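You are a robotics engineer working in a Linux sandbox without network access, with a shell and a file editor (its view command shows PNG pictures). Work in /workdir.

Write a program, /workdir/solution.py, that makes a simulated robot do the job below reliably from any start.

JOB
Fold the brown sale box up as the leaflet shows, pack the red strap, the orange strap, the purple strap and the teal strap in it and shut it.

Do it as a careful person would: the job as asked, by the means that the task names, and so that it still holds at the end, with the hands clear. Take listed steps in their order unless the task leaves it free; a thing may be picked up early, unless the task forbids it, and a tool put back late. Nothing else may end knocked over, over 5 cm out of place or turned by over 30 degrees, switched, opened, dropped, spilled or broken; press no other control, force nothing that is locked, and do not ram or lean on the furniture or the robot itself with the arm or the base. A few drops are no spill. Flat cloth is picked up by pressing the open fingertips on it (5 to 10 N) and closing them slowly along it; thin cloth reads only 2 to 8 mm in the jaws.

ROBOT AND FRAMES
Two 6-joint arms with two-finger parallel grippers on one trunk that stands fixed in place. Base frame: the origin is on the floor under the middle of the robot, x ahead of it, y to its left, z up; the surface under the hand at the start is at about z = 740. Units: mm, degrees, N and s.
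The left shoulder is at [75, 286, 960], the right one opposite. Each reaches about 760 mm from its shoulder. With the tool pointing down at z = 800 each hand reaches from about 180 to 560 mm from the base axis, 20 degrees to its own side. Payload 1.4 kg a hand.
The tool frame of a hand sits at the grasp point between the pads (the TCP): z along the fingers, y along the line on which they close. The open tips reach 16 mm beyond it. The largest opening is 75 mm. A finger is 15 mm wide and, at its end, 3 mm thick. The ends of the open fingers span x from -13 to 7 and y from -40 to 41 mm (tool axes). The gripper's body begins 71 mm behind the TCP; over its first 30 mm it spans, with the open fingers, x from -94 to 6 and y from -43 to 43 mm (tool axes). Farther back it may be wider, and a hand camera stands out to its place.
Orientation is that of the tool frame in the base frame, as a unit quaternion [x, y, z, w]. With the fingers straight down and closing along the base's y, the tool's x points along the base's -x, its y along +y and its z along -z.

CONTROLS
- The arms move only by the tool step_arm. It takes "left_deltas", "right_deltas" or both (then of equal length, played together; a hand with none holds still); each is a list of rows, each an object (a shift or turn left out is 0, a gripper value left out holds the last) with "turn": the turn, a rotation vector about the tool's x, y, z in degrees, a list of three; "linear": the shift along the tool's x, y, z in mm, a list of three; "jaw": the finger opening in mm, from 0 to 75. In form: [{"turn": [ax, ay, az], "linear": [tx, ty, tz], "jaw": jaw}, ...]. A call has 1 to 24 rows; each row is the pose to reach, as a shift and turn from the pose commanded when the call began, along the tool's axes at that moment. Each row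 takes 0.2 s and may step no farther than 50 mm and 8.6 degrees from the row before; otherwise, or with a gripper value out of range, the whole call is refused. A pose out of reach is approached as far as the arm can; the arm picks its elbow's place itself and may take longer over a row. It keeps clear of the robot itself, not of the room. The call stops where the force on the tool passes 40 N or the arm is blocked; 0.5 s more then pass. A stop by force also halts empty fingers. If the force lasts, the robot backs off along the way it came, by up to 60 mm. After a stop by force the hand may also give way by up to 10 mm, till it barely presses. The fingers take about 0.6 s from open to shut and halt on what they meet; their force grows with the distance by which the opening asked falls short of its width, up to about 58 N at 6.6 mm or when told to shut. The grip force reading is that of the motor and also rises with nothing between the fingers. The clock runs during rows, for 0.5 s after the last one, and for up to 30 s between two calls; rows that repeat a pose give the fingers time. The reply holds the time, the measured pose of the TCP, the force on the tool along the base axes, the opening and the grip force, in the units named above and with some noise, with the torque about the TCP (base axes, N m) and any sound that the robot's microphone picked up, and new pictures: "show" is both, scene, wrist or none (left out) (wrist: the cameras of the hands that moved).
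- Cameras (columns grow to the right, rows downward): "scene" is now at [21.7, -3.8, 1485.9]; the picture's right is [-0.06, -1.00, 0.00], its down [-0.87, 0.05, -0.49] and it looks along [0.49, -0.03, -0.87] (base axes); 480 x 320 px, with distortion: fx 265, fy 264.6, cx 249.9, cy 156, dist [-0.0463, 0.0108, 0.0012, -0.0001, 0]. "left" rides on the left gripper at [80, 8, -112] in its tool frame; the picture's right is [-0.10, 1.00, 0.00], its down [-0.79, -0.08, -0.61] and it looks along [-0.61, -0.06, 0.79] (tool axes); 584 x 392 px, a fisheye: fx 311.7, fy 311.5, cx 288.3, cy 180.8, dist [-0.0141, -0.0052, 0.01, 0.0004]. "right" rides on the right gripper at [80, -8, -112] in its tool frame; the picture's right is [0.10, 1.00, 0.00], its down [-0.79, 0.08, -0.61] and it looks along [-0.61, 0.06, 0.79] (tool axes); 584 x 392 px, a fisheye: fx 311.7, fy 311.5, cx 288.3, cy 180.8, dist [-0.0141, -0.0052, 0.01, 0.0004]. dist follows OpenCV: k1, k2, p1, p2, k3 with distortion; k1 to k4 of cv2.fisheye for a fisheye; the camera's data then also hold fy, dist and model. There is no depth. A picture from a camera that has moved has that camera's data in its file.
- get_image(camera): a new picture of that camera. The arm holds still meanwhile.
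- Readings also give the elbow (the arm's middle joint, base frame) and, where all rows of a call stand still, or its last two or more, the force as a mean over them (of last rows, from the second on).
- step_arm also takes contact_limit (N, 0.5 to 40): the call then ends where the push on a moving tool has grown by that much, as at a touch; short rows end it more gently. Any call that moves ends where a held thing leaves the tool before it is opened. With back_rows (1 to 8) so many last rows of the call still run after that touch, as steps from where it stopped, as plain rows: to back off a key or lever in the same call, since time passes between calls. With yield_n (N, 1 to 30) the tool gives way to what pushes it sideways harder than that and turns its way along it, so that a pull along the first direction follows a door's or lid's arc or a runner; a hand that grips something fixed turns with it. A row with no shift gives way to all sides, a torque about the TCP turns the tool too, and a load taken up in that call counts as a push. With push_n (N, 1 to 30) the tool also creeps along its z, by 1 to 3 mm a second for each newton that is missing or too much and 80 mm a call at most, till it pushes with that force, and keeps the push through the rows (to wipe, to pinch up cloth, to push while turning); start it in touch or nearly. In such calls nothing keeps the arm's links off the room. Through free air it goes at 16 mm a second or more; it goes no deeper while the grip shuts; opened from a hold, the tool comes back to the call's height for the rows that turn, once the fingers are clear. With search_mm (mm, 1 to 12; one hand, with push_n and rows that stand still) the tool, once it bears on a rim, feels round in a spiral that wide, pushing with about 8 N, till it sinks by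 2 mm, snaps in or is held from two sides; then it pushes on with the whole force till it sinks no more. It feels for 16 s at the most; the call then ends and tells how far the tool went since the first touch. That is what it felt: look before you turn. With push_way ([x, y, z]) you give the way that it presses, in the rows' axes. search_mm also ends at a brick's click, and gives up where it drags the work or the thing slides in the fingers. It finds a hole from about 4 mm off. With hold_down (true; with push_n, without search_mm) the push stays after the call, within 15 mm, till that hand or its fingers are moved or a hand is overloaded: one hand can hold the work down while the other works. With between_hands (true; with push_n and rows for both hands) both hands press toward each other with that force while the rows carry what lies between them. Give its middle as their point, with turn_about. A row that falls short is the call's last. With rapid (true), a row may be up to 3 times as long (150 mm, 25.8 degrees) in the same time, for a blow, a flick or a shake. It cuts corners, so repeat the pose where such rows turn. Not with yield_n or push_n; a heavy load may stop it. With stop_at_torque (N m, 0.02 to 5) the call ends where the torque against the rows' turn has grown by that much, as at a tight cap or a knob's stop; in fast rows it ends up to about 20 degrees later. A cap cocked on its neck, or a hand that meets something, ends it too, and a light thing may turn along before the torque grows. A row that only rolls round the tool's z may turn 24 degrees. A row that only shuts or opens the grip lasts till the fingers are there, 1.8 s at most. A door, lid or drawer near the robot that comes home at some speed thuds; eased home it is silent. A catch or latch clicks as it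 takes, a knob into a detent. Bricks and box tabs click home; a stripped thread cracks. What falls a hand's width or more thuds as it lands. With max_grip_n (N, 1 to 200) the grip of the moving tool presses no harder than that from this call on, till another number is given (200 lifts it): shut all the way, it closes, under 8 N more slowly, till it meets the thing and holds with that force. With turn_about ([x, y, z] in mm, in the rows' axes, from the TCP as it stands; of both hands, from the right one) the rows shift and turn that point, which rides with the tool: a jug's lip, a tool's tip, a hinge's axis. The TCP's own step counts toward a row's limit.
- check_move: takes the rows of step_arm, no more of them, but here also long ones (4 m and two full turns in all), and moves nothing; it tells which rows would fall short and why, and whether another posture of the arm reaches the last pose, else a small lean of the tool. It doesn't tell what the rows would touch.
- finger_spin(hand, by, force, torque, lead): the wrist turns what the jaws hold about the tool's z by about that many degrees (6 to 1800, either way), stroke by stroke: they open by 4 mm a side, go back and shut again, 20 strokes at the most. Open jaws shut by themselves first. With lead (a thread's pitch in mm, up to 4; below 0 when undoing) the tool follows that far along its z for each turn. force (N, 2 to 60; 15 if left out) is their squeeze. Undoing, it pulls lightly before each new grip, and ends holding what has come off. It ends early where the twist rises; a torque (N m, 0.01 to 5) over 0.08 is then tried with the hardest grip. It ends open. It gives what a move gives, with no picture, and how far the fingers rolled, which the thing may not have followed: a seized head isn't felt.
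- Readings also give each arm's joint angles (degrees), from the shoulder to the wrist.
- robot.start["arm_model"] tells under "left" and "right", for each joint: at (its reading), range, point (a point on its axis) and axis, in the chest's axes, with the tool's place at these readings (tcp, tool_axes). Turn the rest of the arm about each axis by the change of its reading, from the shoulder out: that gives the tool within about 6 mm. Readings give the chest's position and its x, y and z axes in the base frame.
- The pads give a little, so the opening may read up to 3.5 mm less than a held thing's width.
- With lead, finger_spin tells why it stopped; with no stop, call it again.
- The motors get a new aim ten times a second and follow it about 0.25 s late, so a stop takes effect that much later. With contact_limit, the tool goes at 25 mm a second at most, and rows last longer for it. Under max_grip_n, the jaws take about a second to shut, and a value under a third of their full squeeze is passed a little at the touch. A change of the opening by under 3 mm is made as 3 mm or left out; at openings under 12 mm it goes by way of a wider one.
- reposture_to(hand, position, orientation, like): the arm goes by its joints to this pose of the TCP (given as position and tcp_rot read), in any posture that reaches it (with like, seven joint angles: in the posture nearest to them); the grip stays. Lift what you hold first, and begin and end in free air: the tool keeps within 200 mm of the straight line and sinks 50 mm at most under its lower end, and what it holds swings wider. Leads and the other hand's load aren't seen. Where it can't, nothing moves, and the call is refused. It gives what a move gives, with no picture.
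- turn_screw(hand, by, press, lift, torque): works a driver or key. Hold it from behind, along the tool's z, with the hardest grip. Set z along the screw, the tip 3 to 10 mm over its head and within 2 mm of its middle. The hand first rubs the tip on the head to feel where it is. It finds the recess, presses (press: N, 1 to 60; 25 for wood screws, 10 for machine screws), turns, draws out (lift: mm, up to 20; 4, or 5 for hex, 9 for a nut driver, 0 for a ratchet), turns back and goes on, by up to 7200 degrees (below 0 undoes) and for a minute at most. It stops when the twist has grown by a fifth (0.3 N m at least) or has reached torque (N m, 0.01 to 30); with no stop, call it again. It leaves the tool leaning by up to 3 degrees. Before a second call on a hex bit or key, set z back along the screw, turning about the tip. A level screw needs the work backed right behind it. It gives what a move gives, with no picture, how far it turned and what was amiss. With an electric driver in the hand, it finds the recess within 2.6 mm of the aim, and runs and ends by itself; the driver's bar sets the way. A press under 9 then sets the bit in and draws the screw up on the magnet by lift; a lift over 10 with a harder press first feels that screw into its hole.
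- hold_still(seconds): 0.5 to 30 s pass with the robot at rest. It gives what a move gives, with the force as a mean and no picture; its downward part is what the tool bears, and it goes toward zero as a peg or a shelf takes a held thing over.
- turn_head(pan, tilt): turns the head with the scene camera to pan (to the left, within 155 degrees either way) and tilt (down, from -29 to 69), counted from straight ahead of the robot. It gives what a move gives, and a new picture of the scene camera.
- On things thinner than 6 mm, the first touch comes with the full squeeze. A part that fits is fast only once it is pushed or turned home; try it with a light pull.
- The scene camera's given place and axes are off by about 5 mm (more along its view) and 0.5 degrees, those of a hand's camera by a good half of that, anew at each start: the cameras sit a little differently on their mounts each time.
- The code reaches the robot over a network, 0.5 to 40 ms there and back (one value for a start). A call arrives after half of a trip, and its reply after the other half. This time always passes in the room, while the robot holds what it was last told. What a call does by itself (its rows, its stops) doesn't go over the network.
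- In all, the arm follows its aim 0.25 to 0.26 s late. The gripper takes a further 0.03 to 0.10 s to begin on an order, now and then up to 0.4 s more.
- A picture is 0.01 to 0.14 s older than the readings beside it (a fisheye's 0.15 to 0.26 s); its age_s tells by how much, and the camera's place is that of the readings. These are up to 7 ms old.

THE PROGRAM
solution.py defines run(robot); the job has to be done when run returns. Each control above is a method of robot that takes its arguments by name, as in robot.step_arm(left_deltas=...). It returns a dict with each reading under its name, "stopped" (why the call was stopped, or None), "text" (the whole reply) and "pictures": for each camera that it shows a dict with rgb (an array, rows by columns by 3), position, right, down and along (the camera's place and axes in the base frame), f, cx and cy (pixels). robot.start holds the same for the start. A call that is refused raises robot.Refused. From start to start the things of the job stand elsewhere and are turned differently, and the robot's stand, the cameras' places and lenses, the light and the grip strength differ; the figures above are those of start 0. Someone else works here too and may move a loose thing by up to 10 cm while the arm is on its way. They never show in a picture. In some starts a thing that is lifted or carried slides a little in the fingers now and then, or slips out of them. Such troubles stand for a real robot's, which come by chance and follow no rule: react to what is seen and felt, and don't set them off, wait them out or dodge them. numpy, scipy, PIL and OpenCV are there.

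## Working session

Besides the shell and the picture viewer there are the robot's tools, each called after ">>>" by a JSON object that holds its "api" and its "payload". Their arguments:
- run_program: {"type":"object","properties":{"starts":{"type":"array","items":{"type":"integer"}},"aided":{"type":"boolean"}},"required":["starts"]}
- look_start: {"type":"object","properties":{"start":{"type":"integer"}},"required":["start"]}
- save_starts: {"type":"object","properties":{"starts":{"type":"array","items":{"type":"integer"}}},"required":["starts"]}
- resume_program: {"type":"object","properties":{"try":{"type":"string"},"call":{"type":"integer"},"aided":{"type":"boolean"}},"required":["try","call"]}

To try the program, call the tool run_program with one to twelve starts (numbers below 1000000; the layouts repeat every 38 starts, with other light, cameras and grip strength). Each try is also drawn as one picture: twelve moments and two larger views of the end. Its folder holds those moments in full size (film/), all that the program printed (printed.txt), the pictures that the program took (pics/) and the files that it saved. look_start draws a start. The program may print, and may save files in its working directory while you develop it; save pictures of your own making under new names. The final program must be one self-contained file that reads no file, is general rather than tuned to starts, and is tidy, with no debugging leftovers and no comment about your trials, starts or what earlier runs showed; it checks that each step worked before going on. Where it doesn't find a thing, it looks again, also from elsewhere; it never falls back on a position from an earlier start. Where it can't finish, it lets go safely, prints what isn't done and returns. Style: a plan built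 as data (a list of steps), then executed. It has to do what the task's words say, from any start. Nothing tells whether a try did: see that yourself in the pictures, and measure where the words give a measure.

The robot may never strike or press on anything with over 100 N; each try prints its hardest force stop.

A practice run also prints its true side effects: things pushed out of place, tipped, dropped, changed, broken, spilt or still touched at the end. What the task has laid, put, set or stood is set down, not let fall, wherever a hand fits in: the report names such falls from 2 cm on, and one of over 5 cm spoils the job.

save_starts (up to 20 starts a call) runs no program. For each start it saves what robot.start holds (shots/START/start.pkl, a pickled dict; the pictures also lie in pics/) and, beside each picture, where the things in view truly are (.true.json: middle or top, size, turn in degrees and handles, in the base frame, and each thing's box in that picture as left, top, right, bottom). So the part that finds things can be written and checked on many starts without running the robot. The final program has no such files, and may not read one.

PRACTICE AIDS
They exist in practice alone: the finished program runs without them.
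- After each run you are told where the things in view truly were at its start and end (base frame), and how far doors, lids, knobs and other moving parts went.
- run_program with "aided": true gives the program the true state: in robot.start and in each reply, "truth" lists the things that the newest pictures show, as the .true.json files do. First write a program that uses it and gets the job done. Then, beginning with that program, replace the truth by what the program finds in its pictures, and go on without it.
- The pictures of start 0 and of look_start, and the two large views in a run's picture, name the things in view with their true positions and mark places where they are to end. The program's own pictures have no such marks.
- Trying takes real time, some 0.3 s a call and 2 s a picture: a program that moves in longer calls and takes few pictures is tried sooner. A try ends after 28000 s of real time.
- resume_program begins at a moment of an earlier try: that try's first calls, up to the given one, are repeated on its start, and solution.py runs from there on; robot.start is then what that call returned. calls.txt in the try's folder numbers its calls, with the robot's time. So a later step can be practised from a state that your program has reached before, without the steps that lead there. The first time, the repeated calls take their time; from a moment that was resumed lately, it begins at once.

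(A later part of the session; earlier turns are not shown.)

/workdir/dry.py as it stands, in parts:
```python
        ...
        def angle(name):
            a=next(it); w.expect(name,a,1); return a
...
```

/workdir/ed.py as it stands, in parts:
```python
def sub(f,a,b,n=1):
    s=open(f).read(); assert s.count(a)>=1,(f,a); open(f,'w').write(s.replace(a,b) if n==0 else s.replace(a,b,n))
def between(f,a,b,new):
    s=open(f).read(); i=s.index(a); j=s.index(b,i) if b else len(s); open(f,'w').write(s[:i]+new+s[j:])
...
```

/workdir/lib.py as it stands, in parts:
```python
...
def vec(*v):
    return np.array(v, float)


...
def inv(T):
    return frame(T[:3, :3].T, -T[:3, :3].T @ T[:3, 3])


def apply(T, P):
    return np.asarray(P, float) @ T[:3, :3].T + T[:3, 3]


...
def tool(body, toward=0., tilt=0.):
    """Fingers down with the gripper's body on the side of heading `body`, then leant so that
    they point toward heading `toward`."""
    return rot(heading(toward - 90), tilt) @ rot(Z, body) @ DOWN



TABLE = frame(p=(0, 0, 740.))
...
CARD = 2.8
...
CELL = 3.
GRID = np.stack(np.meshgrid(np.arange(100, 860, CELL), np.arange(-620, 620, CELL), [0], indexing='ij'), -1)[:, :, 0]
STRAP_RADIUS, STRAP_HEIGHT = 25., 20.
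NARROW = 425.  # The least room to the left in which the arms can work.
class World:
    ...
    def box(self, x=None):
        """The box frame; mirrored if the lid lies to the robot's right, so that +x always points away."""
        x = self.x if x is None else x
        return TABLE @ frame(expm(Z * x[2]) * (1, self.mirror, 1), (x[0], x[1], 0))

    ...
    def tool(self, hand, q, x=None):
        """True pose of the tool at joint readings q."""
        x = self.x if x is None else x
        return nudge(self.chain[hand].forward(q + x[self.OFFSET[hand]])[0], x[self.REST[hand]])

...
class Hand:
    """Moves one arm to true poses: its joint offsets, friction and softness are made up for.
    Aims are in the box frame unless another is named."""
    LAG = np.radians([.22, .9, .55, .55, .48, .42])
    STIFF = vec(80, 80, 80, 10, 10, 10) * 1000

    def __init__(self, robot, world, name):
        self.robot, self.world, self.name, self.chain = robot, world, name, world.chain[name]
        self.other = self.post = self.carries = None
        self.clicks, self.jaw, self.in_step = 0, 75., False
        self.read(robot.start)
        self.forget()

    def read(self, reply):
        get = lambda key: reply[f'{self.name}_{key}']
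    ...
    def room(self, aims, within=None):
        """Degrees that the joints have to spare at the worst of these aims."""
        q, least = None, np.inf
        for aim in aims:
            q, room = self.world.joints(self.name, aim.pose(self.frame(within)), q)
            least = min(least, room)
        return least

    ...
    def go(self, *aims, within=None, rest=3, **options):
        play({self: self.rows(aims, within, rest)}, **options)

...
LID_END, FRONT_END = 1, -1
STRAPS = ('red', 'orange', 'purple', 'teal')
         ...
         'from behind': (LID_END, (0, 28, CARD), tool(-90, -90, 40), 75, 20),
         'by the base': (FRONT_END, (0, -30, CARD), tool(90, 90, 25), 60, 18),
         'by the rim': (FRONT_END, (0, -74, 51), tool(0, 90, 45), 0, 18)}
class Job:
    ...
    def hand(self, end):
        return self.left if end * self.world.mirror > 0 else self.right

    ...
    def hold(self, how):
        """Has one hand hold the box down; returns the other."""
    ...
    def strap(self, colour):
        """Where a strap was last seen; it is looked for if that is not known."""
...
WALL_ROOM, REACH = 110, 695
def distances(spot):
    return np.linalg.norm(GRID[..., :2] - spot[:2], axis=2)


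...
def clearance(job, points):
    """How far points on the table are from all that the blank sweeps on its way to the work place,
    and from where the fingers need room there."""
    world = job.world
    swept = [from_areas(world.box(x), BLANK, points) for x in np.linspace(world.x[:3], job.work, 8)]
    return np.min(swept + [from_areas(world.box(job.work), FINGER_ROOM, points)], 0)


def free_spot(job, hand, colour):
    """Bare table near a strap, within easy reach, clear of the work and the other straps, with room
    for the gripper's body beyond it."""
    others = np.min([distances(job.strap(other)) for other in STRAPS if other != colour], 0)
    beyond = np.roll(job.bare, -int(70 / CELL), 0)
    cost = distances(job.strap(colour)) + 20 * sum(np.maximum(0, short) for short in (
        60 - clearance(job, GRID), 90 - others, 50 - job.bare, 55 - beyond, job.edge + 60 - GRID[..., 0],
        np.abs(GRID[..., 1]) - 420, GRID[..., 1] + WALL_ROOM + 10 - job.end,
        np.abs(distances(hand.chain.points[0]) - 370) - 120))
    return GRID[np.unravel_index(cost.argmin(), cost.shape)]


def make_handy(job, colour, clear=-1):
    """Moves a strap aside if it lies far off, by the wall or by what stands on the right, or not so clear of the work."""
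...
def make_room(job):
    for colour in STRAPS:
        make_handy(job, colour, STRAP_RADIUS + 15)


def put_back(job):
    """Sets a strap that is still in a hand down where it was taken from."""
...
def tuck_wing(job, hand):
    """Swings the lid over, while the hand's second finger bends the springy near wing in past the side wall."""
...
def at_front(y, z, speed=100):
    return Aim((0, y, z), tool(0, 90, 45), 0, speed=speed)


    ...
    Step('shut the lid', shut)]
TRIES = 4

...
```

```bash
cd /workdir && cat src/h_ops.py | sed -n 420,700p
```

```text
    """Pushes an upright panel with shut fingers, till it is so far past this place; returns its angle."""
    aim = lambda R, on, up=0, speed=200: Aim(place + (on - 4.4) * way + up * Z, R, 0, speed=speed)
    R = hand.choose([tool(90 * abs(way[0]), hand.outward(place), tilt) for tilt in (0, 8, 16, 24, 32)],
                    lambda R: [aim(R, -18, 40), aim(R, past)])
    hand.travel(aim(R, -18, 40))
    hand.go(aim(R, -18, 0, 100), aim(R, past, 0, 40), rest=2)
    hand.go(aim(R, -10, 0, 40), aim(R, -10, 40, 150))
    job.world.expect(name, 86, 6)
    job.look(hand)
    return job.angle(name)


def true_up(job, side):
    """Sets a side wall upright, so that its front ear lies level under the top of the front wall, and
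    takes that ear back if it has gone in too far to lie against the wall."""
    hand, mark = job.hold('by the lid'), '+' if side > 0 else '-'
    if job.world.angles()['front ear' + mark] > 96:
        nudge_panel(job, hand, 'front ear' + mark, vec(side * (SIDE - 42), -EAR, 38), -Y, 6)
    if nudge_panel(job, hand, 'side' + mark, vec(side * SIDE, -30, 40), -side * X, 4) < 80:
        raise Trouble('the side wall leans outward')


def before_front(y, z, inward=0, down=0, speed=70):
    return Aim((0, y, z), tool(0, 90, 45), 0, 1, (0, inward, -down), speed=speed)


def on_front(z, jaw=0, **options):
    """The fingers round the doubled front wall, or on its top."""
    return Aim((0, -83 + 1.5 * (z > 50), z), tool(0), jaw, **options)


def break_top(hand):
    """Swings the front wall upright from under the inner wall's edge.  Then the tip pushes just above
    the creases, so that the top's crease gives before the inner wall's."""
    radius = lambda a: np.interp(a, (0, 30), (90, 84))
    hand.go(before_front(-208, 8))
    hand.settle()
    hand.go(before_front(-200, 3), before_front(-180, 3), *[
        before_front(-FRONT - radius(a) * cos(a), 1.4 + radius(max(a, 30)) * sin(a))
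        for a in (8, 15, 25, 40, 55, 70, 85, 97)], rest=1)
    for higher in (0, 4, 8):
        for inside, z, inward, down in ((-6, 61, 0, 0), (2, 61, 3, 2), (8, 58, 6, 6), (14, 53, 7, 8)):
            hand.go(before_front(inside - FRONT, z + higher, inward, down, 40), rest=1)
        if hand.tip(before_front(0, 0))[1] > 18 - FRONT:
            break
    hand.go(before_front(-FRONT, 66), before_front(-FRONT - 35, 66), before_front(-FRONT - 75, 70), rest=0)


def wipe_over(hand):
    """Wipes the top and the inner wall down over the ears with one finger, while the other backs the front wall."""
    wipe = lambda inside, z, tilt, clear, push=(0, 0), speed=40: Aim(
        (0, inside - FRONT, z), tool(0, 90, tilt), (inside + clear) / cos(tilt), 1, (0, *push), speed=speed)
    hand.go(wipe(-75, 70, 45, 115, speed=100), wipe(-20, 72, 45, 60, (1, 0), 70), wipe(10, 74, 45, 30, (3, -1), 70),
            rest=1, max_grip_n=25)
    for place in ((25, 74, 45, 12, (3, -3.5)), (30, 68, 40, 7, (2, -4.3)), (34, 59, 30, 5, (.8, -5)),
                  (35, 50, 21, 3, (0, -5)), (34, 41, 13, 1.4, (0, -5)), (32, 28, 6, 1.4, (0, -5)), (25, 16, 0, 1.4, (0, -4))):
        hand.go(wipe(*place), rest=2)
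    if hand.tip(on_front(15))[2] > 27:
        raise Trouble('the inner wall does not go down')


def catch_tabs(hand):
    """Squeezes the inner wall against the front wall, and eases it down till its tabs catch in their slots."""
    hand.clicks = 0
    for squeeze in (45, 50, 58):
        hand.go(Aim((0, -FRONT - CARD / 2, 15), tool(0), 0, -1, speed=40), rest=10, max_grip_n=squeeze)
        for ease in (15, 7):
            hand.go(on_front(15), rest=5, max_grip_n=ease)
        hand.go(on_front(8, push=-10 * Z, speed=15))
        if hand.clicks:
            break
    hand.go(on_front(9, 30), max_grip_n=25)
    hand.go(on_front(75, 30), on_front(90, 75))


def roll_front(job):
    """Rolls the front wall over the ears, and presses on its top till the tabs of the inner wall click home."""
    world, hand = job.world, job.hold('from behind')
    hand.travel(before_front(-212, 50, speed=200))
    job.look(hand)
    rest = job.angle('front')
    if rest < 82:
        for name, angle in dict(front=50, top=45, inner=50).items():
            world.expect(name, angle, 25)
        if rest < 28:
            break_top(hand)
        wipe_over(hand)
        catch_tabs(hand)
    else:
        hand.travel(on_front(90, 75))
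    for name in ('top', 'inner', 'side+', 'side-', 'front ear+', 'front ear-'):
        world.expect(name, 90, 1.5)
    world.expect('front', 70, 25)
    job.look(hand)
    if job.angle('front') < 82:
        for name in ('top', 'inner'):
            world.expect(name, 50, 25)
        raise Trouble('the front wall has sprung back')
    for force in (23, 27, 30):
        hand.go(on_front(70), rest=5)
        hand.settle()
        hand.go(on_front(53, speed=40), on_front(53, push=-force * Z))
        stands = hand.tip(on_front(53))[2] > 40
        hand.go(on_front(53), on_front(90, speed=100), rest=1)
        if not stands:
            world.expect('front', 50, 25)
            raise Trouble('the front wall does not stand')
        if hand.clicks:
            return
    raise Trouble('the tabs of the inner wall did not click home')


def behind_lid(angle, x=0, up=135, out=0, body=0, roll=0, jaw=0, push=(0, 0, 0), speed=100):
    """A fingertip on the outside of the lid, which has swung by this angle: first with the back wall,
    then on its own."""
    T = placed(dict(back=min(angle, 90), lid=max(angle - 90, 0)))['lid']
    R = rot(-X, np.interp(angle, (35, 90, 170), (62, 48, 45))) @ rot(-Y, roll) @ tool(body)
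    return Aim(apply(T, (x, LID + up, -out)), R, jaw, -1 if body > -45 else 1, push, speed=speed)


def get_under_lid(job, hand):
    low = job.angle('back') - 8
    hand.travel(Aim((0, 330, 110), behind_lid(0).R, 0))
    hand.go(Aim((0, 320, min(behind_lid(low).tip[2], 110)), behind_lid(0).R, 0, speed=100), rest=1)
    return np.linspace(low, 85, 6)


def raise_back(job):
    """Lifts the lid off the table by a wing, then pushes the back wall upright from behind."""
    world, hand = job.world, job.hold('by the base')

    def at_wing(angle, jaw, up=0, wide=0, speed=100):
        R = tool(-90, 90, np.interp(angle, (0, 68), (-15, 10)))
        return Aim(apply(placed(dict(back=angle))['lid'], (.5 - WING - wide / 2, 240, 24)) + (12 - up) * R[:, 2],
                   R, jaw + wide, speed=speed)

    wide = (WING_EDGE - WING) * cos(world.angles()['wing-'])
    if job.angle('back') < 10:
        hand.travel(at_wing(0, 30, 60, wide, 200))
        job.look(hand)
        hand.go(at_wing(0, 30, 0, wide))
        hand.go(at_wing(0, 0, speed=30), rest=7, max_grip_n=15)
        for _ in range(3):
            if hand.width > 7:
                hand.wait(5)
        world.expect('back', 17, 8)
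        world.expect('wing-', 55, 8)
        hand.go(*[at_wing(angle, 0) for angle in np.linspace(0, 68, 7)[1:]], rest=8)
        hand.go(*[at_wing(angle, 0) for angle in (55, 41, 28)], at_wing(28, 30, 0, wide, 50))
        hand.go(at_wing(28, 30, 70, wide))
        job.look(hand)
        if job.angle('back') < 10:
            raise Trouble('the lid has not come off the table')
    angles = get_under_lid(job, hand)
    world.expect('back', 38, 12)
    hand.go(*[behind_lid(angle) for angle in (*angles, 100)], rest=20)
    hand.go(*[behind_lid(angle) for angle in (80, 60, 40, 28)], Aim((0, 330, 110), behind_lid(0).R, 0))
    job.survey()
    if job.angle('back') < 25:
        raise Trouble('the back wall has not been up')


def pack(job, colour):
    """Lays a strap flat in a free corner of the box."""
    world = job.world
    if not any(hand.carries for hand in job.hands):
        make_handy(job, colour)
    hand = next((hand for hand in job.hands if hand.carries), None) or job.nearest(job.strap(colour))
    end = LID_END if hand is job.hand(LID_END) else FRONT_END
    corners = [vec(30 * side, 30 * row * end, CARD) for row in (1, -1) for side in (1, -1)]
    corner = next(c for c in corners if all(np.linalg.norm(c - taken) > 1 for taken in job.packed.values()))
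    body = -45 * end
    if not hand.carries:
        pick(job, hand, colour, (0, 8, 16, 24, 30), corner, body)
    carry(hand, corner, body)
    job.look(hand)
    set_down(hand, corner, body)
    seen = world.find_strap(job.look(hand), colour)
    if seen is None or np.linalg.norm(apply(inv(world.box()) @ TABLE, seen) - corner) > 18:
        raise Trouble(f'the {colour} strap does not lie in its corner')
    job.packed[colour] = corner


def astride_lid(angle, x, roll=32, **options):
    """One fingertip on the lid, and the other, as the tool rolls, past its near edge and below it."""
    return behind_lid(angle, x, 120, body=-90, roll=roll, jaw=62, **options)


def lid_lags(hand, angle, aim):
    """Goes to an aim that puts the lid at this angle; returns how far short of that the lid has stopped."""
    hand.go(aim)
    return (hand.tip(aim) - aim.tip) @ (0, sin(angle), -cos(angle))


def tuck_wing(job, hand):
    """Swings the lid over, while the hand's second finger bends the springy near wing in past the side wall."""
    hand.go(*[behind_lid(angle) for angle in get_under_lid(job, hand)], behind_lid(90, -20, 130, body=-40),
            behind_lid(95, -40, 125, body=-90), astride_lid(105, -52, 10), astride_lid(115, -52))
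    job.world.expect('back', 65, 25)
    job.world.expect('lid', 40, 30)
    for x in (-22, -18, -14):
        pushing = lambda angle, **options: astride_lid(angle, x, push=4 * X, **options)
        hand.go(astride_lid(115, -38, push=2 * X, speed=50), pushing(115, speed=50))
        if all(lid_lags(hand, angle, pushing(angle)) < 10 for angle in (128, 137, 145, 152)):
            hand.go(astride_lid(152, -32), astride_lid(152, -32, -5), astride_lid(152, 26, -5), rest=0)
            return
        hand.go(pushing(128), pushing(115), astride_lid(115, -52))
    raise Trouble('the wing does not go in')


def on_lid(lid, **options):
    return astride_lid(90 + lid, 26, 0, **options)


def at_front(y, z, speed=100):
    return Aim((0, y, z), tool(0, 90, 45), 0, speed=speed)


def on_flap(lid, flap):
    """Shut fingertips on the outside of the flap."""
    return at_front(*apply(placed(dict(back=90, lid=lid, flap=flap))['flap'], (0, FLAP + 24, -2))[1:])


def tuck_flap(hand, guide, lid):
    """The guide bends the flap inward and goes down with it, till its edge is inside the front wall."""
    guide.go(at_front(-135, 62), at_front(-135, on_flap(lid, 35).tip[2] + 15))
    hand.go(on_lid(lid, speed=50), rest=1)
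    guide.go(*[on_flap(lid, flap) for flap in (35, 55, 75, 90, 100, 108)], rest=2)
    lids = np.arange(lid, 82, 1.5)
    play({hand: hand.rows([on_lid(lid, push=-3 * Z) for lid in lids]), guide: guide.rows([on_flap(lid, 108) for lid in lids])})
    guide.go(at_front(-90, 66, 50), at_front(-140, 90), rest=0)


def flap_is_out(world, view):
    """Whether card shows farther out before the middle of the front wall than at its ends."""
    strips = np.meshgrid((-78, -72, 72, 78, -30, -10, 10, 30), np.arange(-125, -60), [0], indexing='ij')
    strips = apply(inv(TABLE) @ world.box(), np.stack(strips, -1)[:, :, 0])
    ends, middle = world.from_above(view, view.mask('card'), 45, strips).sum(1).reshape(2, -1).mean(1)
    return middle - ends > 7


def shut(job):
    """Brings the lid down with its wings and its flap inside.  The near wing, which presses against
    its side wall, keeps it shut."""
    world, hand, guide = job.world, job.hand(LID_END), job.hand(FRONT_END)
    lid = job.angle('back') + job.angle('lid') - 90
    if lid < 52:
        tuck_wing(job, job.hold('by the rim'))
        lid = 65
    else:
        job.alone(guide).travel(at_front(-135, 62))
        if world.angles()['flap'] < 60:
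            guide.go(at_front(-135, 10), *[at_front(y, z, 50) for y, z in ((-95, 10), (-95, 56), (-84, 72), (-82, 85), (-135, 85))])
            lid = 66
        hand.travel(on_lid(lid - 15))
    for name, angle, spread in (('back', 90, 8), ('lid', 70, 20), ('wing-', 88, 2)):
        world.expect(name, angle, spread)
    if lid < 80:
        tuck_flap(hand, guide, lid)
    hand.go(on_lid(82), on_lid(91), on_lid(91, push=-8 * Z), rest=20)
    hand.go(on_lid(91), on_lid(91, out=10, speed=30), on_lid(91, out=40), rest=0)
    world.expect('lid', 88, 8)
    world.expect('flap', 90, 2)
    view = job.survey()
    if job.angle('back') + job.angle('lid') > 168 and flap_is_out(world, view):
        for name, angle in dict(back=90, lid=86, flap=45).items():
            world.expect(name, angle, 2)
        raise Trouble('the flap lies outside the front wall')
    if job.angle('back') + job.angle('lid') < 175:
        raise Trouble('the lid has sprung open')
```

```bash
cd /workdir && cat src/e_world.py; cat ed.py; cat mk.sh
```

```text
CELL = 3.
GRID = np.stack(np.meshgrid(np.arange(100, 860, CELL), np.arange(-620, 620, CELL), [0], indexing='ij'), -1)[:, :, 0]
STRAP_RADIUS, STRAP_HEIGHT = 25., 20.
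NARROW = 425.  # The least room to the left in which the arms can work.


class World:
    """What is known of the box and of the robot's own errors, as one Kalman filter."""
    BOX, SCENE = slice(0, 3), slice(27, 33)
    OFFSET = {'left': slice(3, 9), 'right': slice(9, 15)}
    REST = {'left': slice(15, 21), 'right': slice(21, 27)}
    CREASE = {name: 32 + k for k, name in enumerate(NAMES) if k}
    REST_SPREAD = vec(1.2, 1.2, 1.2, .004, .004, .004)
    SURE = np.radians(3)

    def __init__(self, start):
        self.chain = {hand: Chain(start, hand) for hand in HANDS}
        self.mount = {hand: np.zeros(6) for hand in HANDS}
        self.seen_at = {hand: np.zeros(6) for hand in HANDS}
        self.x, self.mirror = np.zeros(32 + len(NAMES)), 1
        offsets = np.radians([1, 1, 1.5, 2.5, 2, 2])
        self.P = np.diag(np.r_[30, 30, .1, offsets, offsets, self.REST_SPREAD, self.REST_SPREAD,
                               5, 5, 8, .01, .01, .01, [.003] * (len(NAMES) - 1)] ** 2)

    def box(self, x=None):
        """The box frame; mirrored if the lid lies to the robot's right, so that +x always points away."""
        x = self.x if x is None else x
        return TABLE @ frame(expm(Z * x[2]) * (1, self.mirror, 1), (x[0], x[1], 0))

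    def angles(self, x=None):
        x = self.x if x is None else x
        return {name: np.degrees(x[i]) for name, i in self.CREASE.items()}

    def tool(self, hand, q, x=None):
        """True pose of the tool at joint readings q."""
        x = self.x if x is None else x
        return nudge(self.chain[hand].forward(q + x[self.OFFSET[hand]])[0], x[self.REST[hand]])

    def joints(self, hand, T, q=None, firm=200):
        """Joint readings that truly put the tool at T, and the room left to the limits."""
        offset, T = self.x[self.OFFSET[hand]], nudge(T, -self.x[self.REST[hand]])
        q, room = self.chain[hand].solve(T, None if q is None else q + offset, offset, firm)
        return q - offset, room

    def loosen(self, shift=3., turn=1.5):
        self.P[self.BOX, self.BOX] += np.diag(vec(shift, shift, np.radians(turn)) ** 2)

    def expect(self, name, angle, spread):
        i = self.CREASE[name]
        self.P[i], self.P[:, i] = 0, 0
        self.x[i], self.P[i, i] = np.radians(angle), np.radians(spread) ** 2

    def camera(self, view, x=None):
        """True pose of a view's camera, the point about which its errors turn it, and how it
        moves with the filter's state."""
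        x = self.x if x is None else x
        follows = np.zeros((6, len(x)))
        if view.hand is None:
            follows[:, self.SCENE] = np.eye(6)
            pose = nudge(view.pose, x[self.SCENE])
            return pose, pose[:3, 3], follows
        follows[:, self.OFFSET[view.hand]] = self.chain[view.hand].forward(view.q + x[self.OFFSET[view.hand]])[1]
        follows[:, self.REST[view.hand]] = np.eye(6)
        T = self.tool(view.hand, view.q, x)
        return T @ nudge(view.on_tool, self.mount[view.hand]), T[:3, 3], follows

    def calibrate_mount(self, views):
        """Places a hand's camera on its tool by where the open fingertips show in its pictures."""
        ends = [vec(6.3, side * (views[0].jaw / 2 + 1.7), 15) for side in (-1, 1)]
        pixels = lambda d: views[0].project(apply(inv(nudge(views[0].on_tool, np.r_[d, 0, 0, 0])), ends))
        found = [[p for p in (view.finger_end(guess) for view in views) if p is not None] for guess in pixels([0] * 3)]
        if all(found):
            found, d = np.array([np.median(f, 0) for f in found]), np.zeros(3)
            for _ in range(3):
                J = np.array([(pixels(d + step) - pixels(d)).ravel() for step in np.eye(3)]).T
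                d += np.linalg.solve(J.T @ J + .02 * np.eye(3), J.T @ (found - pixels(d)).ravel() - .02 * d)
            self.mount[views[0].hand][:3] = d

    def unsure(self):
        return [name for name, i in self.CREASE.items() if self.P[i, i] > self.SURE ** 2]

    def marks(self, x=None, which=slice(None)):
        """Places, outward ways and panel normals of the outline marks, in the box frame."""
        panels = placed(self.angles(x))
        T = np.array([panels[name] for name in NAMES])[MARK_PANEL[which]]
        turned = lambda v: np.einsum('nij,nj->ni', T[:, :3, :3], v[which])
        return turned(MARKS) + T[:, :3, 3], turned(MARK_OUT), T[:, :3, 2]

    def outline(self, view, x, names):
        """The marks of these panels that stand out from what is behind them: numbers, places, pixels,
        outward normals in the picture, and whether it is the bare background that is behind them."""
        marks = np.flatnonzero(np.isin(MARK_PANEL, [NAMES.index(name) for name in names]))
        to_camera = inv(self.camera(view, x)[0]) @ self.box(x)
        eye, (P, out, up) = inv(to_camera)[:3, 3], self.marks(x, marks)
        across = unit(np.cross(np.cross(up, out), P - eye))
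        across *= np.sign((across * out).sum(1))[:, None]
        P += up * (CARD / 2 * np.sign((across * up).sum(1)))[:, None]
        step = across * np.linalg.norm(P - eye, axis=1)[:, None]
        behind = first_hit(placed(self.angles(x)), eye, np.r_[P + .004 * step, P + .02 * step]).reshape(2, -1).min(0)
        pixels = view.project(apply(to_camera, P))
        normals = unit(view.project(apply(to_camera, P + across)) - pixels)
        return [a[behind > 1.025] for a in (marks, apply(self.box(x), P), pixels, normals, np.isinf(behind))]

    def slopes(self, view, x, P, marks, normals):
        """How the marks move along their normals in the picture with the filter's state."""
        camera, centre, follows = self.camera(view, x)
        pixels = lambda P: (view.project(apply(inv(camera), P)) * normals).sum(1)
        now = pixels(P)
        g = np.array([(pixels(P + .1 * axis) - now) / .1 for axis in np.eye(3)]).T
        box, panels = self.box(x), placed(self.angles(x))
        J = -np.c_[g, np.cross(P - centre, g)] @ follows
        J[:, :2], J[:, 2] = g[:, :2], np.cross(P - box[:3, 3], g)[:, 2]
        for name, i in self.CREASE.items():
            _, crease, way, _ = PANELS[name]
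            T = box @ panels[name]
            moves = np.isin(MARK_PANEL[marks], [NAMES.index(n) for n in family(name)])
            axis = self.mirror * T[:3, :3] @ np.cross(way, Z)
            J[:, i] = moves * (np.cross(P - apply(T, (*crease, CARD / 2)), g) @ axis)
        return J

    def age(self, hand, q):
        """The part of an arm's error that the joint offsets leave over fades as the arm moves."""
        keep, i = np.exp(-np.linalg.norm(q - self.seen_at[hand]) / .5), self.REST[hand]
        self.x[i] *= keep
        self.P[i] *= keep
        self.P[:, i] *= keep
        self.P[i, i] += (1 - keep ** 2) * np.diag(self.REST_SPREAD ** 2)
        self.seen_at[hand] = q

    def fit(self, view, x):
        """Best state for this view, searched from x; its covariance; the share of the outline that
        shows where it should.  Panels on unsure creases are left out."""
        known, names = np.linalg.inv(self.P), set(NAMES).difference(*map(family, self.unsure()))
        for most in (36, 24, 14, 8, 5, 3, 3):
            *found, bare = self.outline(view, x, names)
            marks, P, pixels, normals = (a[bare] for a in found)
            if not len(marks):
                return x, self.P, 0
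            J = self.slopes(view, x, P, marks, normals)
            reach = np.clip(2 + 3 * np.sqrt(np.einsum('ij,jk,ik->i', J, self.P, J)), 3, most)
            miss, found, in_view = view.card_edges(pixels, normals, reach)
            J, miss, reach, step = J[found], miss[found], reach[found], np.zeros(len(x))
            for tight in (1.5, 2.5, 4, 5):
                weight = 1 / (1 + ((miss - J @ step) / np.maximum(.8, reach / tight)) ** 2)
                weight /= np.maximum(1, reach / 4) ** 2
                spread = np.linalg.inv(known + J.T @ (J * weight[:, None]))
                step = spread @ (J.T @ (weight * miss) - known @ (x - self.x))
            x = x + step
        return x, (spread + spread.T) / 2, (np.abs(miss - J @ step) < 1.5).sum() / max(in_view.sum(), 30)

    def search_crease(self, view, x, name):
        """The angle at which the edges of a panel, and of those on it, show best, if need be a few pixels
        beside their place; None if none stands out."""
        i, x = self.CREASE[name], x.copy()
        names = set(family(name)).difference(*[family(n) for n in self.unsure() if n in family(name)[1:]])
        expected, spread = np.degrees(self.x[i]), np.degrees(np.sqrt(self.P[i, i]))
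        angles, scores = np.arange(max(expected - 2.5 * spread, -35), expected + 2.5 * spread, 1.5), []
        for angle in angles:
            x[i] = np.radians(angle)
            pixels, normals, bare = self.outline(view, x, names)[2:]
            scores.append([np.nansum(view.edge_strength(pixels + shift * normals, normals, bare) - .35)
                           - .5 * ((angle - expected) / spread) ** 2 - .1 * abs(shift) for shift in (0, -2, 2, -4, 4, -6, 6)])
        scores = np.array(scores)
        return next((angles[best.argmax()] for best in (scores[:, 0], scores.max(1)) if best.max() > 3), None)

    def update(self, view):
        """Takes a view in, if the box shows in it about where it should."""
        if view.hand:
            self.age(view.hand, view.q)
        x, spread, share = self.fit(view, self.x)
        unsure = self.unsure()
        if share > .5 and unsure:
            for name in unsure:
                angle = None if name in sum((family(n)[1:] for n in self.unsure()), []) else self.search_crease(view, x, name)
                if angle is not None:
                    self.expect(name, angle, 2)
                    x[self.CREASE[name]] = np.radians(angle)
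            x, spread, share = self.fit(view, x)
        if share > .5:
            self.x, self.P = x, spread
        return share > .5

    def from_above(self, view, layer, level=0, grid=GRID):
        """A layer of the view as it would lie on the grid at this height over the table."""
        points = apply(inv(self.camera(view)[0]) @ TABLE, grid + level * Z)
        return view.sample(layer, view.project(points), 0) * (points[..., 2] > 0)

    def search_box(self, view, turns):
        """Puts the box where its shape, turned by one of these angles, covers the most card in the view."""
        card, half = np.float32(self.from_above(view, view.mask('card')) - .4), 130
        around = np.stack(np.meshgrid(*[CELL * np.arange(-half, half + 1)] * 2, [0], indexing='ij'), -1).reshape(-1, 3)
        eye = apply(inv(self.box()), self.camera(view)[0][:3, 3])
        shape = np.isfinite(first_hit(placed(self.angles()), eye, around * (1, self.mirror, 1)))
        shape = np.float32(shape.reshape(2 * half + 1, -1))
        shape = 2 * shape - cv2.dilate(shape, np.ones((15, 15)))
        turned = lambda turn: cv2.warpAffine(shape, cv2.getRotationMatrix2D((half, half), turn, 1), shape.shape)
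        scores = np.array([cv2.filter2D(card, -1, turned(turn), borderType=cv2.BORDER_CONSTANT) for turn in turns])
        k, row, column = np.unravel_index(scores.argmax(), scores.shape)
        yaw = wrap(turns[k])
        if abs(yaw) > 90:
            yaw, self.mirror = wrap(yaw + 180), -self.mirror
        self.x[self.BOX] = *GRID[row, column, :2], np.radians(yaw)
        self.loosen(8, 3)

    def find_strap(self, view, colour, close=False):
        """Middle of the coiled strap of this colour on the table, or None.  In a close, clear view
        its width tells its distance better than the height of the camera does."""
        def footprint(grid, band):
            levels = STRAP_HEIGHT * (vec(.2, .8) if close else vec(.5))
            layers = [np.float32(self.from_above(view, mask, level, grid) > .5) for level in levels]
            return np.min([cv2.morphologyEx(layer, cv2.MORPH_CLOSE, np.ones((band, band))) for layer in layers], 0)

        mask, radius = view.mask(colour), CELL * np.hypot(*np.mgrid[-16:17, -16:17])
        disc, ring = radius < STRAP_RADIUS, (radius > STRAP_RADIUS + 14) & (radius < STRAP_RADIUS + 23)
        score = cv2.filter2D(footprint(GRID, 3), -1, disc / disc.sum() - 2 * ring / ring.sum())
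        black = np.float32((view.hsv[..., 2] < .35) & (view.own == 0) & (mask == 0))
        score -= cv2.filter2D(self.from_above(view, black), -1, (radius < 48) / (radius < 48).sum())
        if score.max() < .55:
            return None
        best = GRID[np.unravel_index(score.argmax(), score.shape)]
        eye = self.camera(view)[0][:3, 3] * (1, 1, 0)
        around = np.stack(np.meshgrid(*[np.arange(-46, 47)] * 2, [0]), -1)[:, :, 0]
        sight = frame(rot(Z, bearing(best - eye)), best)
        cells = around[(footprint(apply(sight, around), 7) > 0) & (np.linalg.norm(around, axis=2) < STRAP_RADIUS + 14)]
        scale = np.clip(2 * STRAP_RADIUS / (np.ptp(cells[:, 1]) + 1), .75, 1.25) if close else 1
        return eye + scale * (apply(sight, (cells.min(0) + cells.max(0)) / 2) - eye)

    def bare_table(self, view, known):
        """The x of the table's front edge, the y of its left end (a wall stands there), and for each
        cell the distance to anything that is neither bare table nor on the known cells."""
        saturation, value = (self.from_above(view, view.hsv[..., k]) for k in (1, 2))
        grey, xs, ys = (saturation < .12) & (value > .1), GRID[:, 0, 0], GRID[0, :, 1]
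        shade = np.log(np.where(grey, value, np.nan))

        def straight_edges(shade, least):
            step = np.abs(shade[4:] - shade[:-4])
            return (np.nan_to_num(step) > least).sum(1) > .6 * np.maximum(np.isfinite(step).sum(1), 60)

        edge = xs[4:][straight_edges(shade[:, np.abs(ys) < 380], .06) & (xs[4:] < self.x[0] - SIDE)].max(initial=xs[0])
        ends = ys[4:][straight_edges(shade[xs > 560].T, .05) & (ys[4:] > NARROW - 30)]
        near = np.linalg.norm(GRID[..., :2] - self.x[:2], axis=2) < 350
        bare = known | grey & (np.abs(value / np.median(value[grey & near & (xs[:, None] > edge)]) - 1) < .3)
        return edge, max(min(ends, default=0), NARROW), CELL * cv2.distanceTransform(np.uint8(bare), cv2.DIST_L2, 5)
def sub(f,a,b,n=1):
    s=open(f).read(); assert s.count(a)>=1,(f,a); open(f,'w').write(s.replace(a,b) if n==0 else s.replace(a,b,n))
def between(f,a,b,new):
    s=open(f).read(); i=s.index(a); j=s.index(b,i) if b else len(s); open(f,'w').write(s[:i]+new+s[j:])
W='src/e_world.py'; H='src/h_ops.py'; G='src/g_job.py'; F='src/f_hand.py'; PL='src/i_plan.py'; D='src/d_view.py'
#!/bin/bash
# mk.sh LAST_STEP [state.pkl] : dev build (e.py appended if EXP=1)
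cd /workdir
cat src/[a-i]_*.py > lib.py
cat lib.py src/x_dev.py > solution.py
if [ -n "$2" ]; then python3 - "$2" >> solution.py <<'P'
import sys,base64,zlib,pickle
print("import base64,zlib\nSTATE=pickle.loads(zlib.decompress(base64.b64decode(%r)))"%base64.b64encode(zlib.compress(open(sys.argv[1],'rb').read())))
print('resume at call',pickle.load(open(sys.argv[1],'rb'))['spy']['n'],file=sys.stderr)
P
else echo "STATE=None" >> solution.py; fi
echo "TRIES=${TRIES:-4}; VERB[0]=${VERB:-0}" >> solution.py
echo "def go(job,k): steps(job,k,$1)" >> solution.py
if [ -n "$EXP" ]; then cat e.py >> solution.py; fi
python3 -m py_compile solution.py; date
```

```bash
cd /workdir && cp -r src src_bak13 && python3 - <<'E'
from ed import *
sub(H,"""        tuck_wing(job, job.hold('by the rim'))
        lid = 65
""","""        tuck_wing(job, job.hold('by the rim'))
        guide.go(at_front(-74, 51), at_front(-78, 62, 50), rest=1)
        lid = 65
""")
sub(H,"job.angle('lid') < 175","job.angle('lid') < 170")
between(H,"    beyond = np.roll(job.bare","    return GRID[np.unravel_index(cost","""    beyond, x, y = np.roll(job.bare, -int(70 / CELL), 0), GRID[..., 0], GRID[..., 1]
    rooms = ((clearance(job, GRID), 60, 42), (others, 90, 65), (job.bare, 50, 32), (beyond, 55, 0),
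             (x - job.edge, 60, 45), (job.end - y, WALL_ROOM + 10, 80), (y + NARROW, 5, 0),
             (230 - np.abs(distances(hand.chain.points[0]) - 370), 110, 0))
    cost = distances(job.strap(colour)) + sum(20 * np.maximum(0, wanted - room) + 200 * np.maximum(0, needed - room)
                                              for room, wanted, needed in rooms)
""")
sub(H,"""    for colour in STRAPS:
        make_handy(job, colour, STRAP_RADIUS + 15)
""","""    for colour in STRAPS:
        if clearance(job, job.strap(colour)) < STRAP_RADIUS + 15:
            make_handy(job, colour, STRAP_RADIUS + 15)
    put_back(job)
""")
sub(F,"""            least = min(least, room)
""","""            least = min(least, room, self.MOST_FOLDED - np.degrees(q[2]))
""")
sub(F,"""    STIFF = vec(80, 80, 80, 10, 10, 10) * 1000
""","""    STIFF = vec(80, 80, 80, 10, 10, 10) * 1000
    MOST_FOLDED = 152  # Degrees of the elbow; beyond them the forearm meets the trunk.
""")
sub(G,"(FRONT_END, (0, -30, CARD), tool(90, 90, 25), 60, 18)","(FRONT_END, (0, -36, CARD), tool(90, 90, 30), 60, 18)")
sub(H,"""    if seen is None or np.linalg.norm(apply(inv(world.box()) @ TABLE, seen) - corner) > 18:
""","""    seen = job.strap(colour) if seen is None else seen
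    if np.linalg.norm(apply(inv(world.box()) @ TABLE, seen) - corner) > 18:
""")
sub(PL,"TRIES = 4","TRIES = 6")
E
sed -i 's/TRIES:-4/TRIES:-6/' mk.sh; ./mk.sh 21; cat dry.py; cat st.py; cat vw.py; cat src/d_view.py; cat src/x_dev.py
```

```text
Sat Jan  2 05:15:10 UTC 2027
"""kinematic dry run: least room per step for given work places"""
import sys; from st import *
import lib
least={}
def fake_play(rows,**o):
    for h in rows: h.q=h.goal; h.sent=h.goal; h.width=np.clip(h.jaw,0,75) if not h.carries else 50; h.clicks=1
lib.play=fake_play
_j=World.joints; cur=[None]; inrows=[0]
_rows=Hand.rows
def rows(h,aims,within=None,rest=3,exact=True):
    inrows[0]=exact
    try: return _rows(h,aims,within,rest,exact)
    finally: inrows[0]=0
Hand.rows=rows
def joints(w,hand,T,q=None,firm=200):
    o=_j(w,hand,T,q,firm)
    if inrows[0] and o[1]<least.get(cur[0],(99,))[0]:
        f=sys._getframe(); names=[]
        while f: names.append((f.f_code.co_name,f.f_lineno)); f=f.f_back
        least[cur[0]]=(o[1],hand[0],[n for n in names if n[0] not in('joints','rows','go','<module>','<lambda>','<listcomp>','run1')][0][0],np.degrees(o[0]).round().astype(int))
    return o
World.joints=joints; Hand.settle=lambda *a,**k:None
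def run1(path,x,y,mirror,yaw=0):
    job=state(path); w=job.world; w.mirror=mirror; w.x[:3]=x,y*mirror,np.radians(yaw); job.work=w.x[:3].copy(); least.clear()
    job.look=lambda h:None; job.survey=lambda:None; lib.flap_is_out=lambda *a:False
    for h in job.hands: h.post=None
    seqs={3:[0,28,57,81,87],4:[0,24,45,76,84,88],5:[0,20],6:[-14,60,90],7:[-14,60,90],8:[-14,60,90],9:[-14,60,90],10:[88,88],11:[88,88],12:[0,89],13:[0,28,57,80,88],14:[0,28,57,80,88],15:[0,28,45],16:[0,17,17,38],21:[38,0,38,90,91,90,91]}
    for k,seq in seqs.items():
        it=iter(seq)
        def angle(name):
            a=next(it); w.expect(name,a,1); return a
        job.angle=angle; cur[0]=k
        if k==21: w.expect('flap',88,1)
        try: PLAN[k].action(job,*PLAN[k].arguments)
        except Trouble as t:
            print('   trouble',k,t); 
    print(path[5:16],x,y,mirror,yaw,' | '.join('%d:%.0f%s %s'%(k,v[0],v[1],v[2]) for k,v in least.items() if v[0]<3))
if __name__=='__main__':
    for path in ('runs/116_start24/s03.pkl','runs/116_start17/s03.pkl'):
        for x,y,m in ((431,-90,1),(431,-80,-1),(386,-135,1),(386,-80,-1)): run1(path,x,y,m)
import pickle,os,numpy as np
os.system('cat /workdir/src/[a-i]_*.py > /workdir/lib.py')
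from lib import *
np.set_printoptions(precision=1,suppress=True,linewidth=200)
def state(path):
    S=pickle.load(open(path,'rb'))
    class R: start=S['start']; Refused=KeyError
    rd=Hand.read; Hand.read=lambda h,r:h.__dict__.update(S[h.name]); job=Job(R); Hand.read=rd
    job.world.__dict__.update(S['w']); job.__dict__.update(S['job'])
    for h in job.hands: h.__dict__.update(S[h.name])
    return job
"""vw.py RUN VIEW [scale]: overlay of the estimated outline (after update) on a logged view"""
import sys,pickle,importlib.util,cv2,numpy as np
import os; os.system('cat /workdir/src/[a-i]_*.py > /workdir/lib.py')
from lib import *
def load(run):
    m,a,p,V=pickle.load(open(run+'/views.pkl','rb')); return dict(arm_model=m,**{'chest axes':a,'chest position':p}),V
def rebuild(start,v):
    w=World(start); w.__dict__.update({k:(x.copy() if hasattr(x,'copy') else x) for k,x in v['pre'].items() if k!='fit'})
    data=dict(v['view']['data']); data['rgb']=cv2.imdecode(v['png'],1)[...,::-1]
    P=Picture(data); P.__dict__.update({k:x for k,x in v['view'].items() if k!='data'})
    P.own=np.unpackbits(v['own'])[:P.own.size].reshape(P.own.shape)
    return w,P
def draw(w,P,x,s=2):
    im=cv2.resize(np.uint8(P.rgb[...,::-1]),None,fx=s,fy=s,interpolation=cv2.INTER_CUBIC)
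    m,_,px,n,bare=w.outline(P,x,NAMES)
    for p,b in zip(px,bare): cv2.circle(im,tuple(int(c) for c in (p+.5)*s),1,(0,255,0) if b else (255,0,255),-1)
    return im
if __name__=='__main__':
    start,V=load(sys.argv[1]); ims=[]
    for k in sys.argv[2].split(','):
        v=V[int(k)]; w,P=rebuild(start,v); x=v['x'].copy()
        if len(sys.argv)>3:
            for n,a in v['ang'].items(): x[w.CREASE[n]]=np.radians(a)
        ims.append(draw(w,P,x,2 if ',' not in sys.argv[2] else 1.2))
    H=max(i.shape[0] for i in ims); ims=[np.pad(i,((0,H-i.shape[0]),(0,0),(0,0))) for i in ims]
    cv2.imwrite('v/o.png',np.hstack(ims))

# Hue, how far it may be off, least saturation and least brightness, once greys are made neutral.
COLOURS = {'card': (35, 8, .2, .15), 'red': (1, 12, .42, .2), 'orange': (21, 7.5, .5, .35),
           'purple': (263, 20, .3, .2), 'teal': (180, 16, .3, .2)}


class Picture:
    """One camera picture with its lens."""

    def __init__(self, data, hand=None):
        self.data, self.rgb, self.hand = data, np.asarray(data['rgb'], np.float32), hand and hand.name
        axes = np.array([data['right'], data['down'], data['along']], float).T
        self.pose = frame(expm(logm(axes)), data['position'])
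        self.own = np.zeros(self.rgb.shape[:2], np.uint8)
        if hand:
            self.q, self.jaw, self.on_tool = hand.q, hand.width, inv(hand.reading) @ self.pose
            finger = vec((7, 0, 16), (7, 3, 16), (-5, 0, 16), (7, 30, -55), (-45, 0, -55), (7, 30, -72), (7, 0, -72))
            body = [(x, y, z) for x in (8, -30) for y in (-60, -30, 0, 30, 60) for z in (-63, -120)]
            for part in [body] + [(finger + Y * self.jaw / 2) * (1, side, 1) for side in (-1, 1)]:
                pixels = self.project(apply(inv(self.on_tool), part)).astype(np.int32)
                cv2.fillConvexPoly(self.own, cv2.convexHull(pixels), 1)
            self.own = cv2.dilate(self.own, np.ones((9, 9)))
        smooth = cv2.GaussianBlur(self.rgb, (0, 0), .7)
        self.light = smooth.mean(2)
        self.brown = (smooth[..., 0] - smooth[..., 2]) / (self.light + 10)
        grey = (np.ptp(smooth, axis=2) < .3 * smooth.max(2)) & (self.light > .3 * np.percentile(self.light, 95))
        self.hsv = cv2.cvtColor(smooth / np.median(smooth[grey], 0), cv2.COLOR_RGB2HSV)

    def mask(self, colour):
        hue, within, saturation, value = COLOURS[colour]
        return np.float32((np.abs(wrap(self.hsv[..., 0] - hue)) < within) & (self.hsv[..., 1] > saturation)
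                          & (self.hsv[..., 2] > value))

    def project(self, P):
        """Pixels of points given in the camera's own axes."""
        c, k = self.data, self.data['dist']
        x, y, z = np.moveaxis(P, -1, 0)
        if c['model'] == 'fisheye':
            r = np.hypot(x, y) + 1e-9
            t = np.arctan2(r, z)
            scale = t * np.polyval([k[3], k[2], k[1], k[0], 1], t * t) / r
            u, v = x * scale, y * scale
        else:
            a, b = x / np.maximum(z, 1), y / np.maximum(z, 1)
            r2 = np.minimum(a * a + b * b, 2.5)
            scale = np.polyval([k[4], k[1], k[0], 1], r2)
            u = a * scale + 2 * k[2] * a * b + k[3] * (r2 + 2 * a * a)
            v = b * scale + k[2] * (r2 + 2 * b * b) + 2 * k[3] * a * b
        return np.stack([c['cx'] + c['f'] * u, c['cy'] + c['fy'] * v], -1)

    def sample(self, layer, uv, outside=np.nan):
        return map_coordinates(layer, [uv[..., 1], uv[..., 0]], order=1, cval=outside)

    def finger_end(self, guess):
        """Pixel of the dark fingertip that stands out upward near the guess, or None."""
        u, v = np.round(guess).astype(int)
        patch = self.rgb[v - 22:v + 34, u - 30:u + 31].mean(2)
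        dark, clear = np.percentile(patch[-8:], 10), np.median(patch[:8])
        if clear < 1.5 * dark:
            return None
        _, labels = cv2.connectedComponents((patch < .65 * dark + .35 * clear).astype(np.uint8))
        finger = labels == labels[-3, patch[-3].argmin()]
        top = np.flatnonzero(finger.any(1))[0]
        if not 4 < top < 44:
            return None
        middle = int(np.flatnonzero(finger[top + 2]).mean())
        if not 8 < middle < 52:
            return None
        end = patch[top - 4:top + 7, middle - 8:middle + 9]
        dark, clear = np.sort(end[-2:].ravel())[:4].mean(), np.median(end[:2])
        cover = np.clip(1.4 * (clear - end) / (clear - dark) - .2, 0, 1)
        row = np.interp(3, np.maximum.accumulate(cover.sum(1)), np.arange(11))
        band = cover[int(row) + 1:int(row) + 4].sum(0)
        if not 9 < band.sum() < 27:
            return None
        return vec(u - 38 + middle + band @ np.arange(17) / band.sum(), v - 26 + top + row)

    def card_edges(self, pixels, normals, reach):
        """Looks along each normal for the step from card to background.  Returns how far off it
        lies, where one was found, and where neither the frame nor a gripper is in the way."""
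        far = np.ceil(reach.max(initial=3))
        steps = np.arange(-far - 4, far + 4.1, .5)
        lines = pixels[:, None] + normals[:, None] * steps[:, None]
        brown, light = self.sample(self.brown, lines), self.sample(self.light, lines)
        drop = brown[:, 4:-12] - brown[:, 12:-4]
        usable = np.isfinite(drop) & (np.abs(steps[8:-8]) <= reach[:, None])
        drop = np.where(usable, drop, -1)
        rows, best = np.arange(len(pixels)), (drop - .002 * np.abs(steps[8:-8])).argmax(1)
        around = rows[:, None], best[:, None] + np.arange(17)
        edge, step = (brown * (light + 10))[around], brown[around][:, :3].mean(1) - brown[around][:, -3:].mean(1)
        inside, outside = edge[:, :3].mean(1), edge[:, -3:].mean(1)
        part = np.clip((edge[:, 2:-2] - outside[:, None]) / (inside - outside + 1e-9)[:, None], 0, 1).sum(1)
        miss = steps[best + 2] + .5 * (part - .5)
        free = self.sample(self.own, pixels, 1) == 0
        found = free & (drop[rows, best] > .2) & (step > .2) & (inside > 1.4 * outside)
        card = np.median(light[rows, best][found]) if found.any() else 100
        middle = len(steps) // 2
        return miss, found, found | free & (light[:, middle - 8:middle + 9].min(1) > .55 * card)

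    def edge_strength(self, pixels, normals, bare):
        """From 0 to 1, how clearly an edge of card shows at each pixel: by colour against the bare
        background, by shade against other card.  NaN where the frame or a gripper is in the way."""
        lines = pixels[:, None] + normals[:, None] * vec(-3.5, -1.5, 1.5, 3.5)[:, None]
        brown, light = self.sample(self.brown, lines), np.log(self.sample(self.light, lines) + 5)
        colour, shade = brown[:, :2] - brown[:, :1:-1], np.abs(light[:, :2] - light[:, :1:-1])
        strength = np.clip(np.where(bare[:, None], colour / .3, shade / .25), 0, 1).mean(1)
        gripper = (self.sample(self.hsv[..., 2], lines) < .45) & (brown < .3)
        hidden = (self.sample(self.own, pixels, 1) > 0) | gripper[:, 0] | gripper[:, -1] & ~bare
        return np.where(hidden, np.nan, strength)

import pickle,copy
np.set_printoptions(precision=1,suppress=True,linewidth=200)
TN={'left side':'side-','right side':'side+','left front ear':'front ear-','right front ear':'front ear+','left back ear':'back ear-','right back ear':'back ear+','front wall':'front','wall top':'top','inner wall':'inner','back wall':'back','lid':'lid','left lid wing':'wing-','right lid wing':'wing+','lid flap':'flap'}
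SH=dict(zip(TN.values(),'S- S+ FE- FE+ BE- BE+ F T I B L W- W+ FL'.split()))
LOG=open('log.txt','w'); VERB=[0]
def note(*a): print(*a,file=LOG,flush=True)
class Spy:
    def __init__(s,robot):
        s.r=robot; s.start=robot.start; s.Refused=robot.Refused; s.raw={}; s.box=None; s.n=0; s.t=0; s.shown={}; s.things={}; s.mirror=1; s.see(robot.start)
    @property
    def ang(s): return {(k if s.mirror>0 else k.translate({43:45,45:43})):v for k,v in s.raw.items()}
    def see(s,r):
        s.t=r.get('time_s',s.t)
        for t in r.get('truth',[]):
            n=t['name'][15:]
            if t['name']=='brown sale box':
                s.box=t
                if s.n==0: s.mirror=1 if abs(t['yaw'])<90 else -1
            elif n in TN and 'now' in t: s.raw[TN[n]]=t['now']
            elif t['name'].endswith(' strap') and 'centre' in t: s.things[t['name'][:-6]]=t
        for l in r.get('text','').split('\n'):
            if any(w in l for w in ('reach','heard')): note('   !!',l.replace('out of reach, approached as far as the arm can','OOR')[:130])
        if r.get('stopped'): note('   !! stop',s.n,r['stopped'][:75],*['%s %s F%s'%(h[0],r[h+'_position'],r[h+'_force']) for h in HANDS if h in r['stopped'] and 'held' not in r['stopped']])
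    def __getattr__(s,k):
        def f(**kw):
            s.n+=1; r=getattr(s.r,k)(**kw); s.see(r); s.last=r; return r
        return f
    def news(s):
        ch={k:v for k,v in s.ang.items() if abs(v-s.shown.get(k,0))>1.4}; s.shown.update(ch)
        return ' '.join('%s %.0f'%(SH[k],v) for k,v in ch.items())+(' tilt%d'%s.box['tilt'] if s.box and s.box['tilt'] else '')
    def truth(s):
        b=s.box; return vec(*b['centre'][:2],wrap(b['yaw']+(s.mirror<0)*180)) if b else np.zeros(3)
SPY=[None]; VIEWS=[]; OFF=[np.zeros(3)]
def boxerr(w): return w.x[:3]*(1,1,57.3)-SPY[0].truth()
_update=World.update
def update(w,view):
    S=SPY[0]; uns=w.unsure(); pre={k:copy.deepcopy(v) for k,v in w.__dict__.items() if k!='chain'}; shares=[]; fit=w.fit
    def spyfit(v,x): o=fit(v,x); shares.append(o[2]); return o
    w.fit=spyfit; ok=_update(w,view); del w.fit
    a=w.angles(); T=S.ang; e=boxerr(w)
    VIEWS.append(dict(pre=pre,view={k:(v if k!='data' else {**v,'rgb':None}) for k,v in view.__dict__.items() if k in('data','hand','q','jaw','on_tool','pose')},png=cv2.imencode('.jpg',np.asarray(view.data['rgb'])[...,::-1],[1,98,cv2.IMWRITE_JPEG_SAMPLING_FACTOR,cv2.IMWRITE_JPEG_SAMPLING_FACTOR_444])[1],own=np.packbits(view.own),ang=T,box=S.truth(),x=w.x.copy()))
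    bad=[k for k in a if k in T and abs(a[k]-T[k])>5 and k not in w.unsure() and k not in uns]
    note('  v%d %s %s%s box %s err %s'%(len(VIEWS)-1,(view.hand or 's')[0],'/'.join('%.2f'%x for x in shares),'' if ok else ' FAIL',w.x[:3]*(1,1,57.3),e),' '.join('%s %s(%.0f)'%(SH[k],'?' if k in w.unsure() else '%.0f'%a[k],T.get(k,-99)) for k in uns),'| off:'*bool(bad),' '.join('%s %.0f(%.0f)'%(SH[k],a[k],T[k]) for k in bad))
    if ok: OFF[0]=e
    S.news(); return ok
World.update=update
_find=World.find_strap
def find_strap(w,view,colour,close=False):
    p=_find(w,view,colour,close); q=_find(w,view,colour) if close and p is not None else None; t=SPY[0].things.get(colour); note('  strap',colour,(view.hand or 's')[0],p if p is None else p[:2],'' if q is None else 'plane%s'%(q-p)[:2],t and (t['centre'],t['tilt'])); return p
World.find_strap=find_strap
_go=Hand.go
def go_(h,*aims,**k):
    _go(h,*aims,**k); S=SPY[0]; w=h.world; nw=S.news(); d=OFF[0]-boxerr(w)
    if nw or VERB[0] or aims[-1].push.any():
        a=copy.copy(aims[-1]); a.point=a.point*(1,0,1)+Y*np.sign(a.point[1])*h.width/2; W=h.frame(k.get('within'))
        note('    %d %s d%s F%s w%.0f g%.0f %s%s'%(S.n,h.name[0],h.tip(a,k.get('within'))-a.tip,(W[:3,:3].T@h.force).round(0),h.width,S.last.get(h.name+'_grasp_force',0),'box%+.0f%+.0f%+.0f° '%tuple(d) if np.abs(d).max()>2 else '',nw))
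Hand.go=go_
def snapshot(job,k):
    S=job.robot
    st=dict(k=k,start={k:S.start[k] for k in ('arm_model','chest axes','chest position')},w={k:v for k,v in job.world.__dict__.items() if k!='chain'},spy={k:getattr(S,k) for k in ('n','raw','box','things','mirror')},off=OFF[0],
        job={k:v for k,v in job.__dict__.items() if k not in('robot','world','left','right','hands','seen')})
    st['job']['bare']=None if job.bare is None else np.minimum(job.bare,255).astype(np.uint8)
    for h in job.hands: st[h.name]={k:v for k,v in h.__dict__.items() if k not in('robot','world','chain','other')}
    pickle.dump(st,open('s%02d.pkl'%k,'wb'))
def restore(robot):
    if STATE: robot.start.update({k:v for k,v in STATE['start'].items() if k not in robot.start})
    S=SPY[0]=Spy(robot)
    if STATE: rd=Hand.read; Hand.read=lambda h,r:h.__dict__.update(STATE[h.name])
    job=Job(S)
    if STATE:
        Hand.read=rd; S.__dict__.update(STATE['spy']); job.world.__dict__.update(STATE['w']); job.__dict__.update(STATE['job']); OFF[0]=STATE['off']
        if job.bare is not None: job.bare=job.bare.astype(float)
        for h in job.hands: h.__dict__.update(STATE[h.name])
    return job
_print=print
def print(*a,**k):
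    _print(*a,**k)
    if 'file' not in k: note(*a)
def steps(job,first,last):
    S=job.robot
    for k in range(first,min(last+1,len(PLAN))):
        snapshot(job,k); note('== %d %s | call %d t%.0f'%(k,PLAN[k].text,S.n,S.t),'edge %s end %s work %s'%(job.edge,job.end,job.work) if k==1 else '')
        if not carry_out(job,PLAN[k]): print('FAILED',k,PLAN[k].text); return False
    snapshot(job,k+1); note('== %d | call %d t%.0f'%(k+1,S.n,S.t)); return True
def run(robot):
    job=restore(robot)
    try: go(job,STATE['k'] if STATE else 0)
    finally: pickle.dump((job.robot.start['arm_model'],job.robot.start['chest axes'],job.robot.start['chest position'],VIEWS),open('views.pkl','wb'))
```

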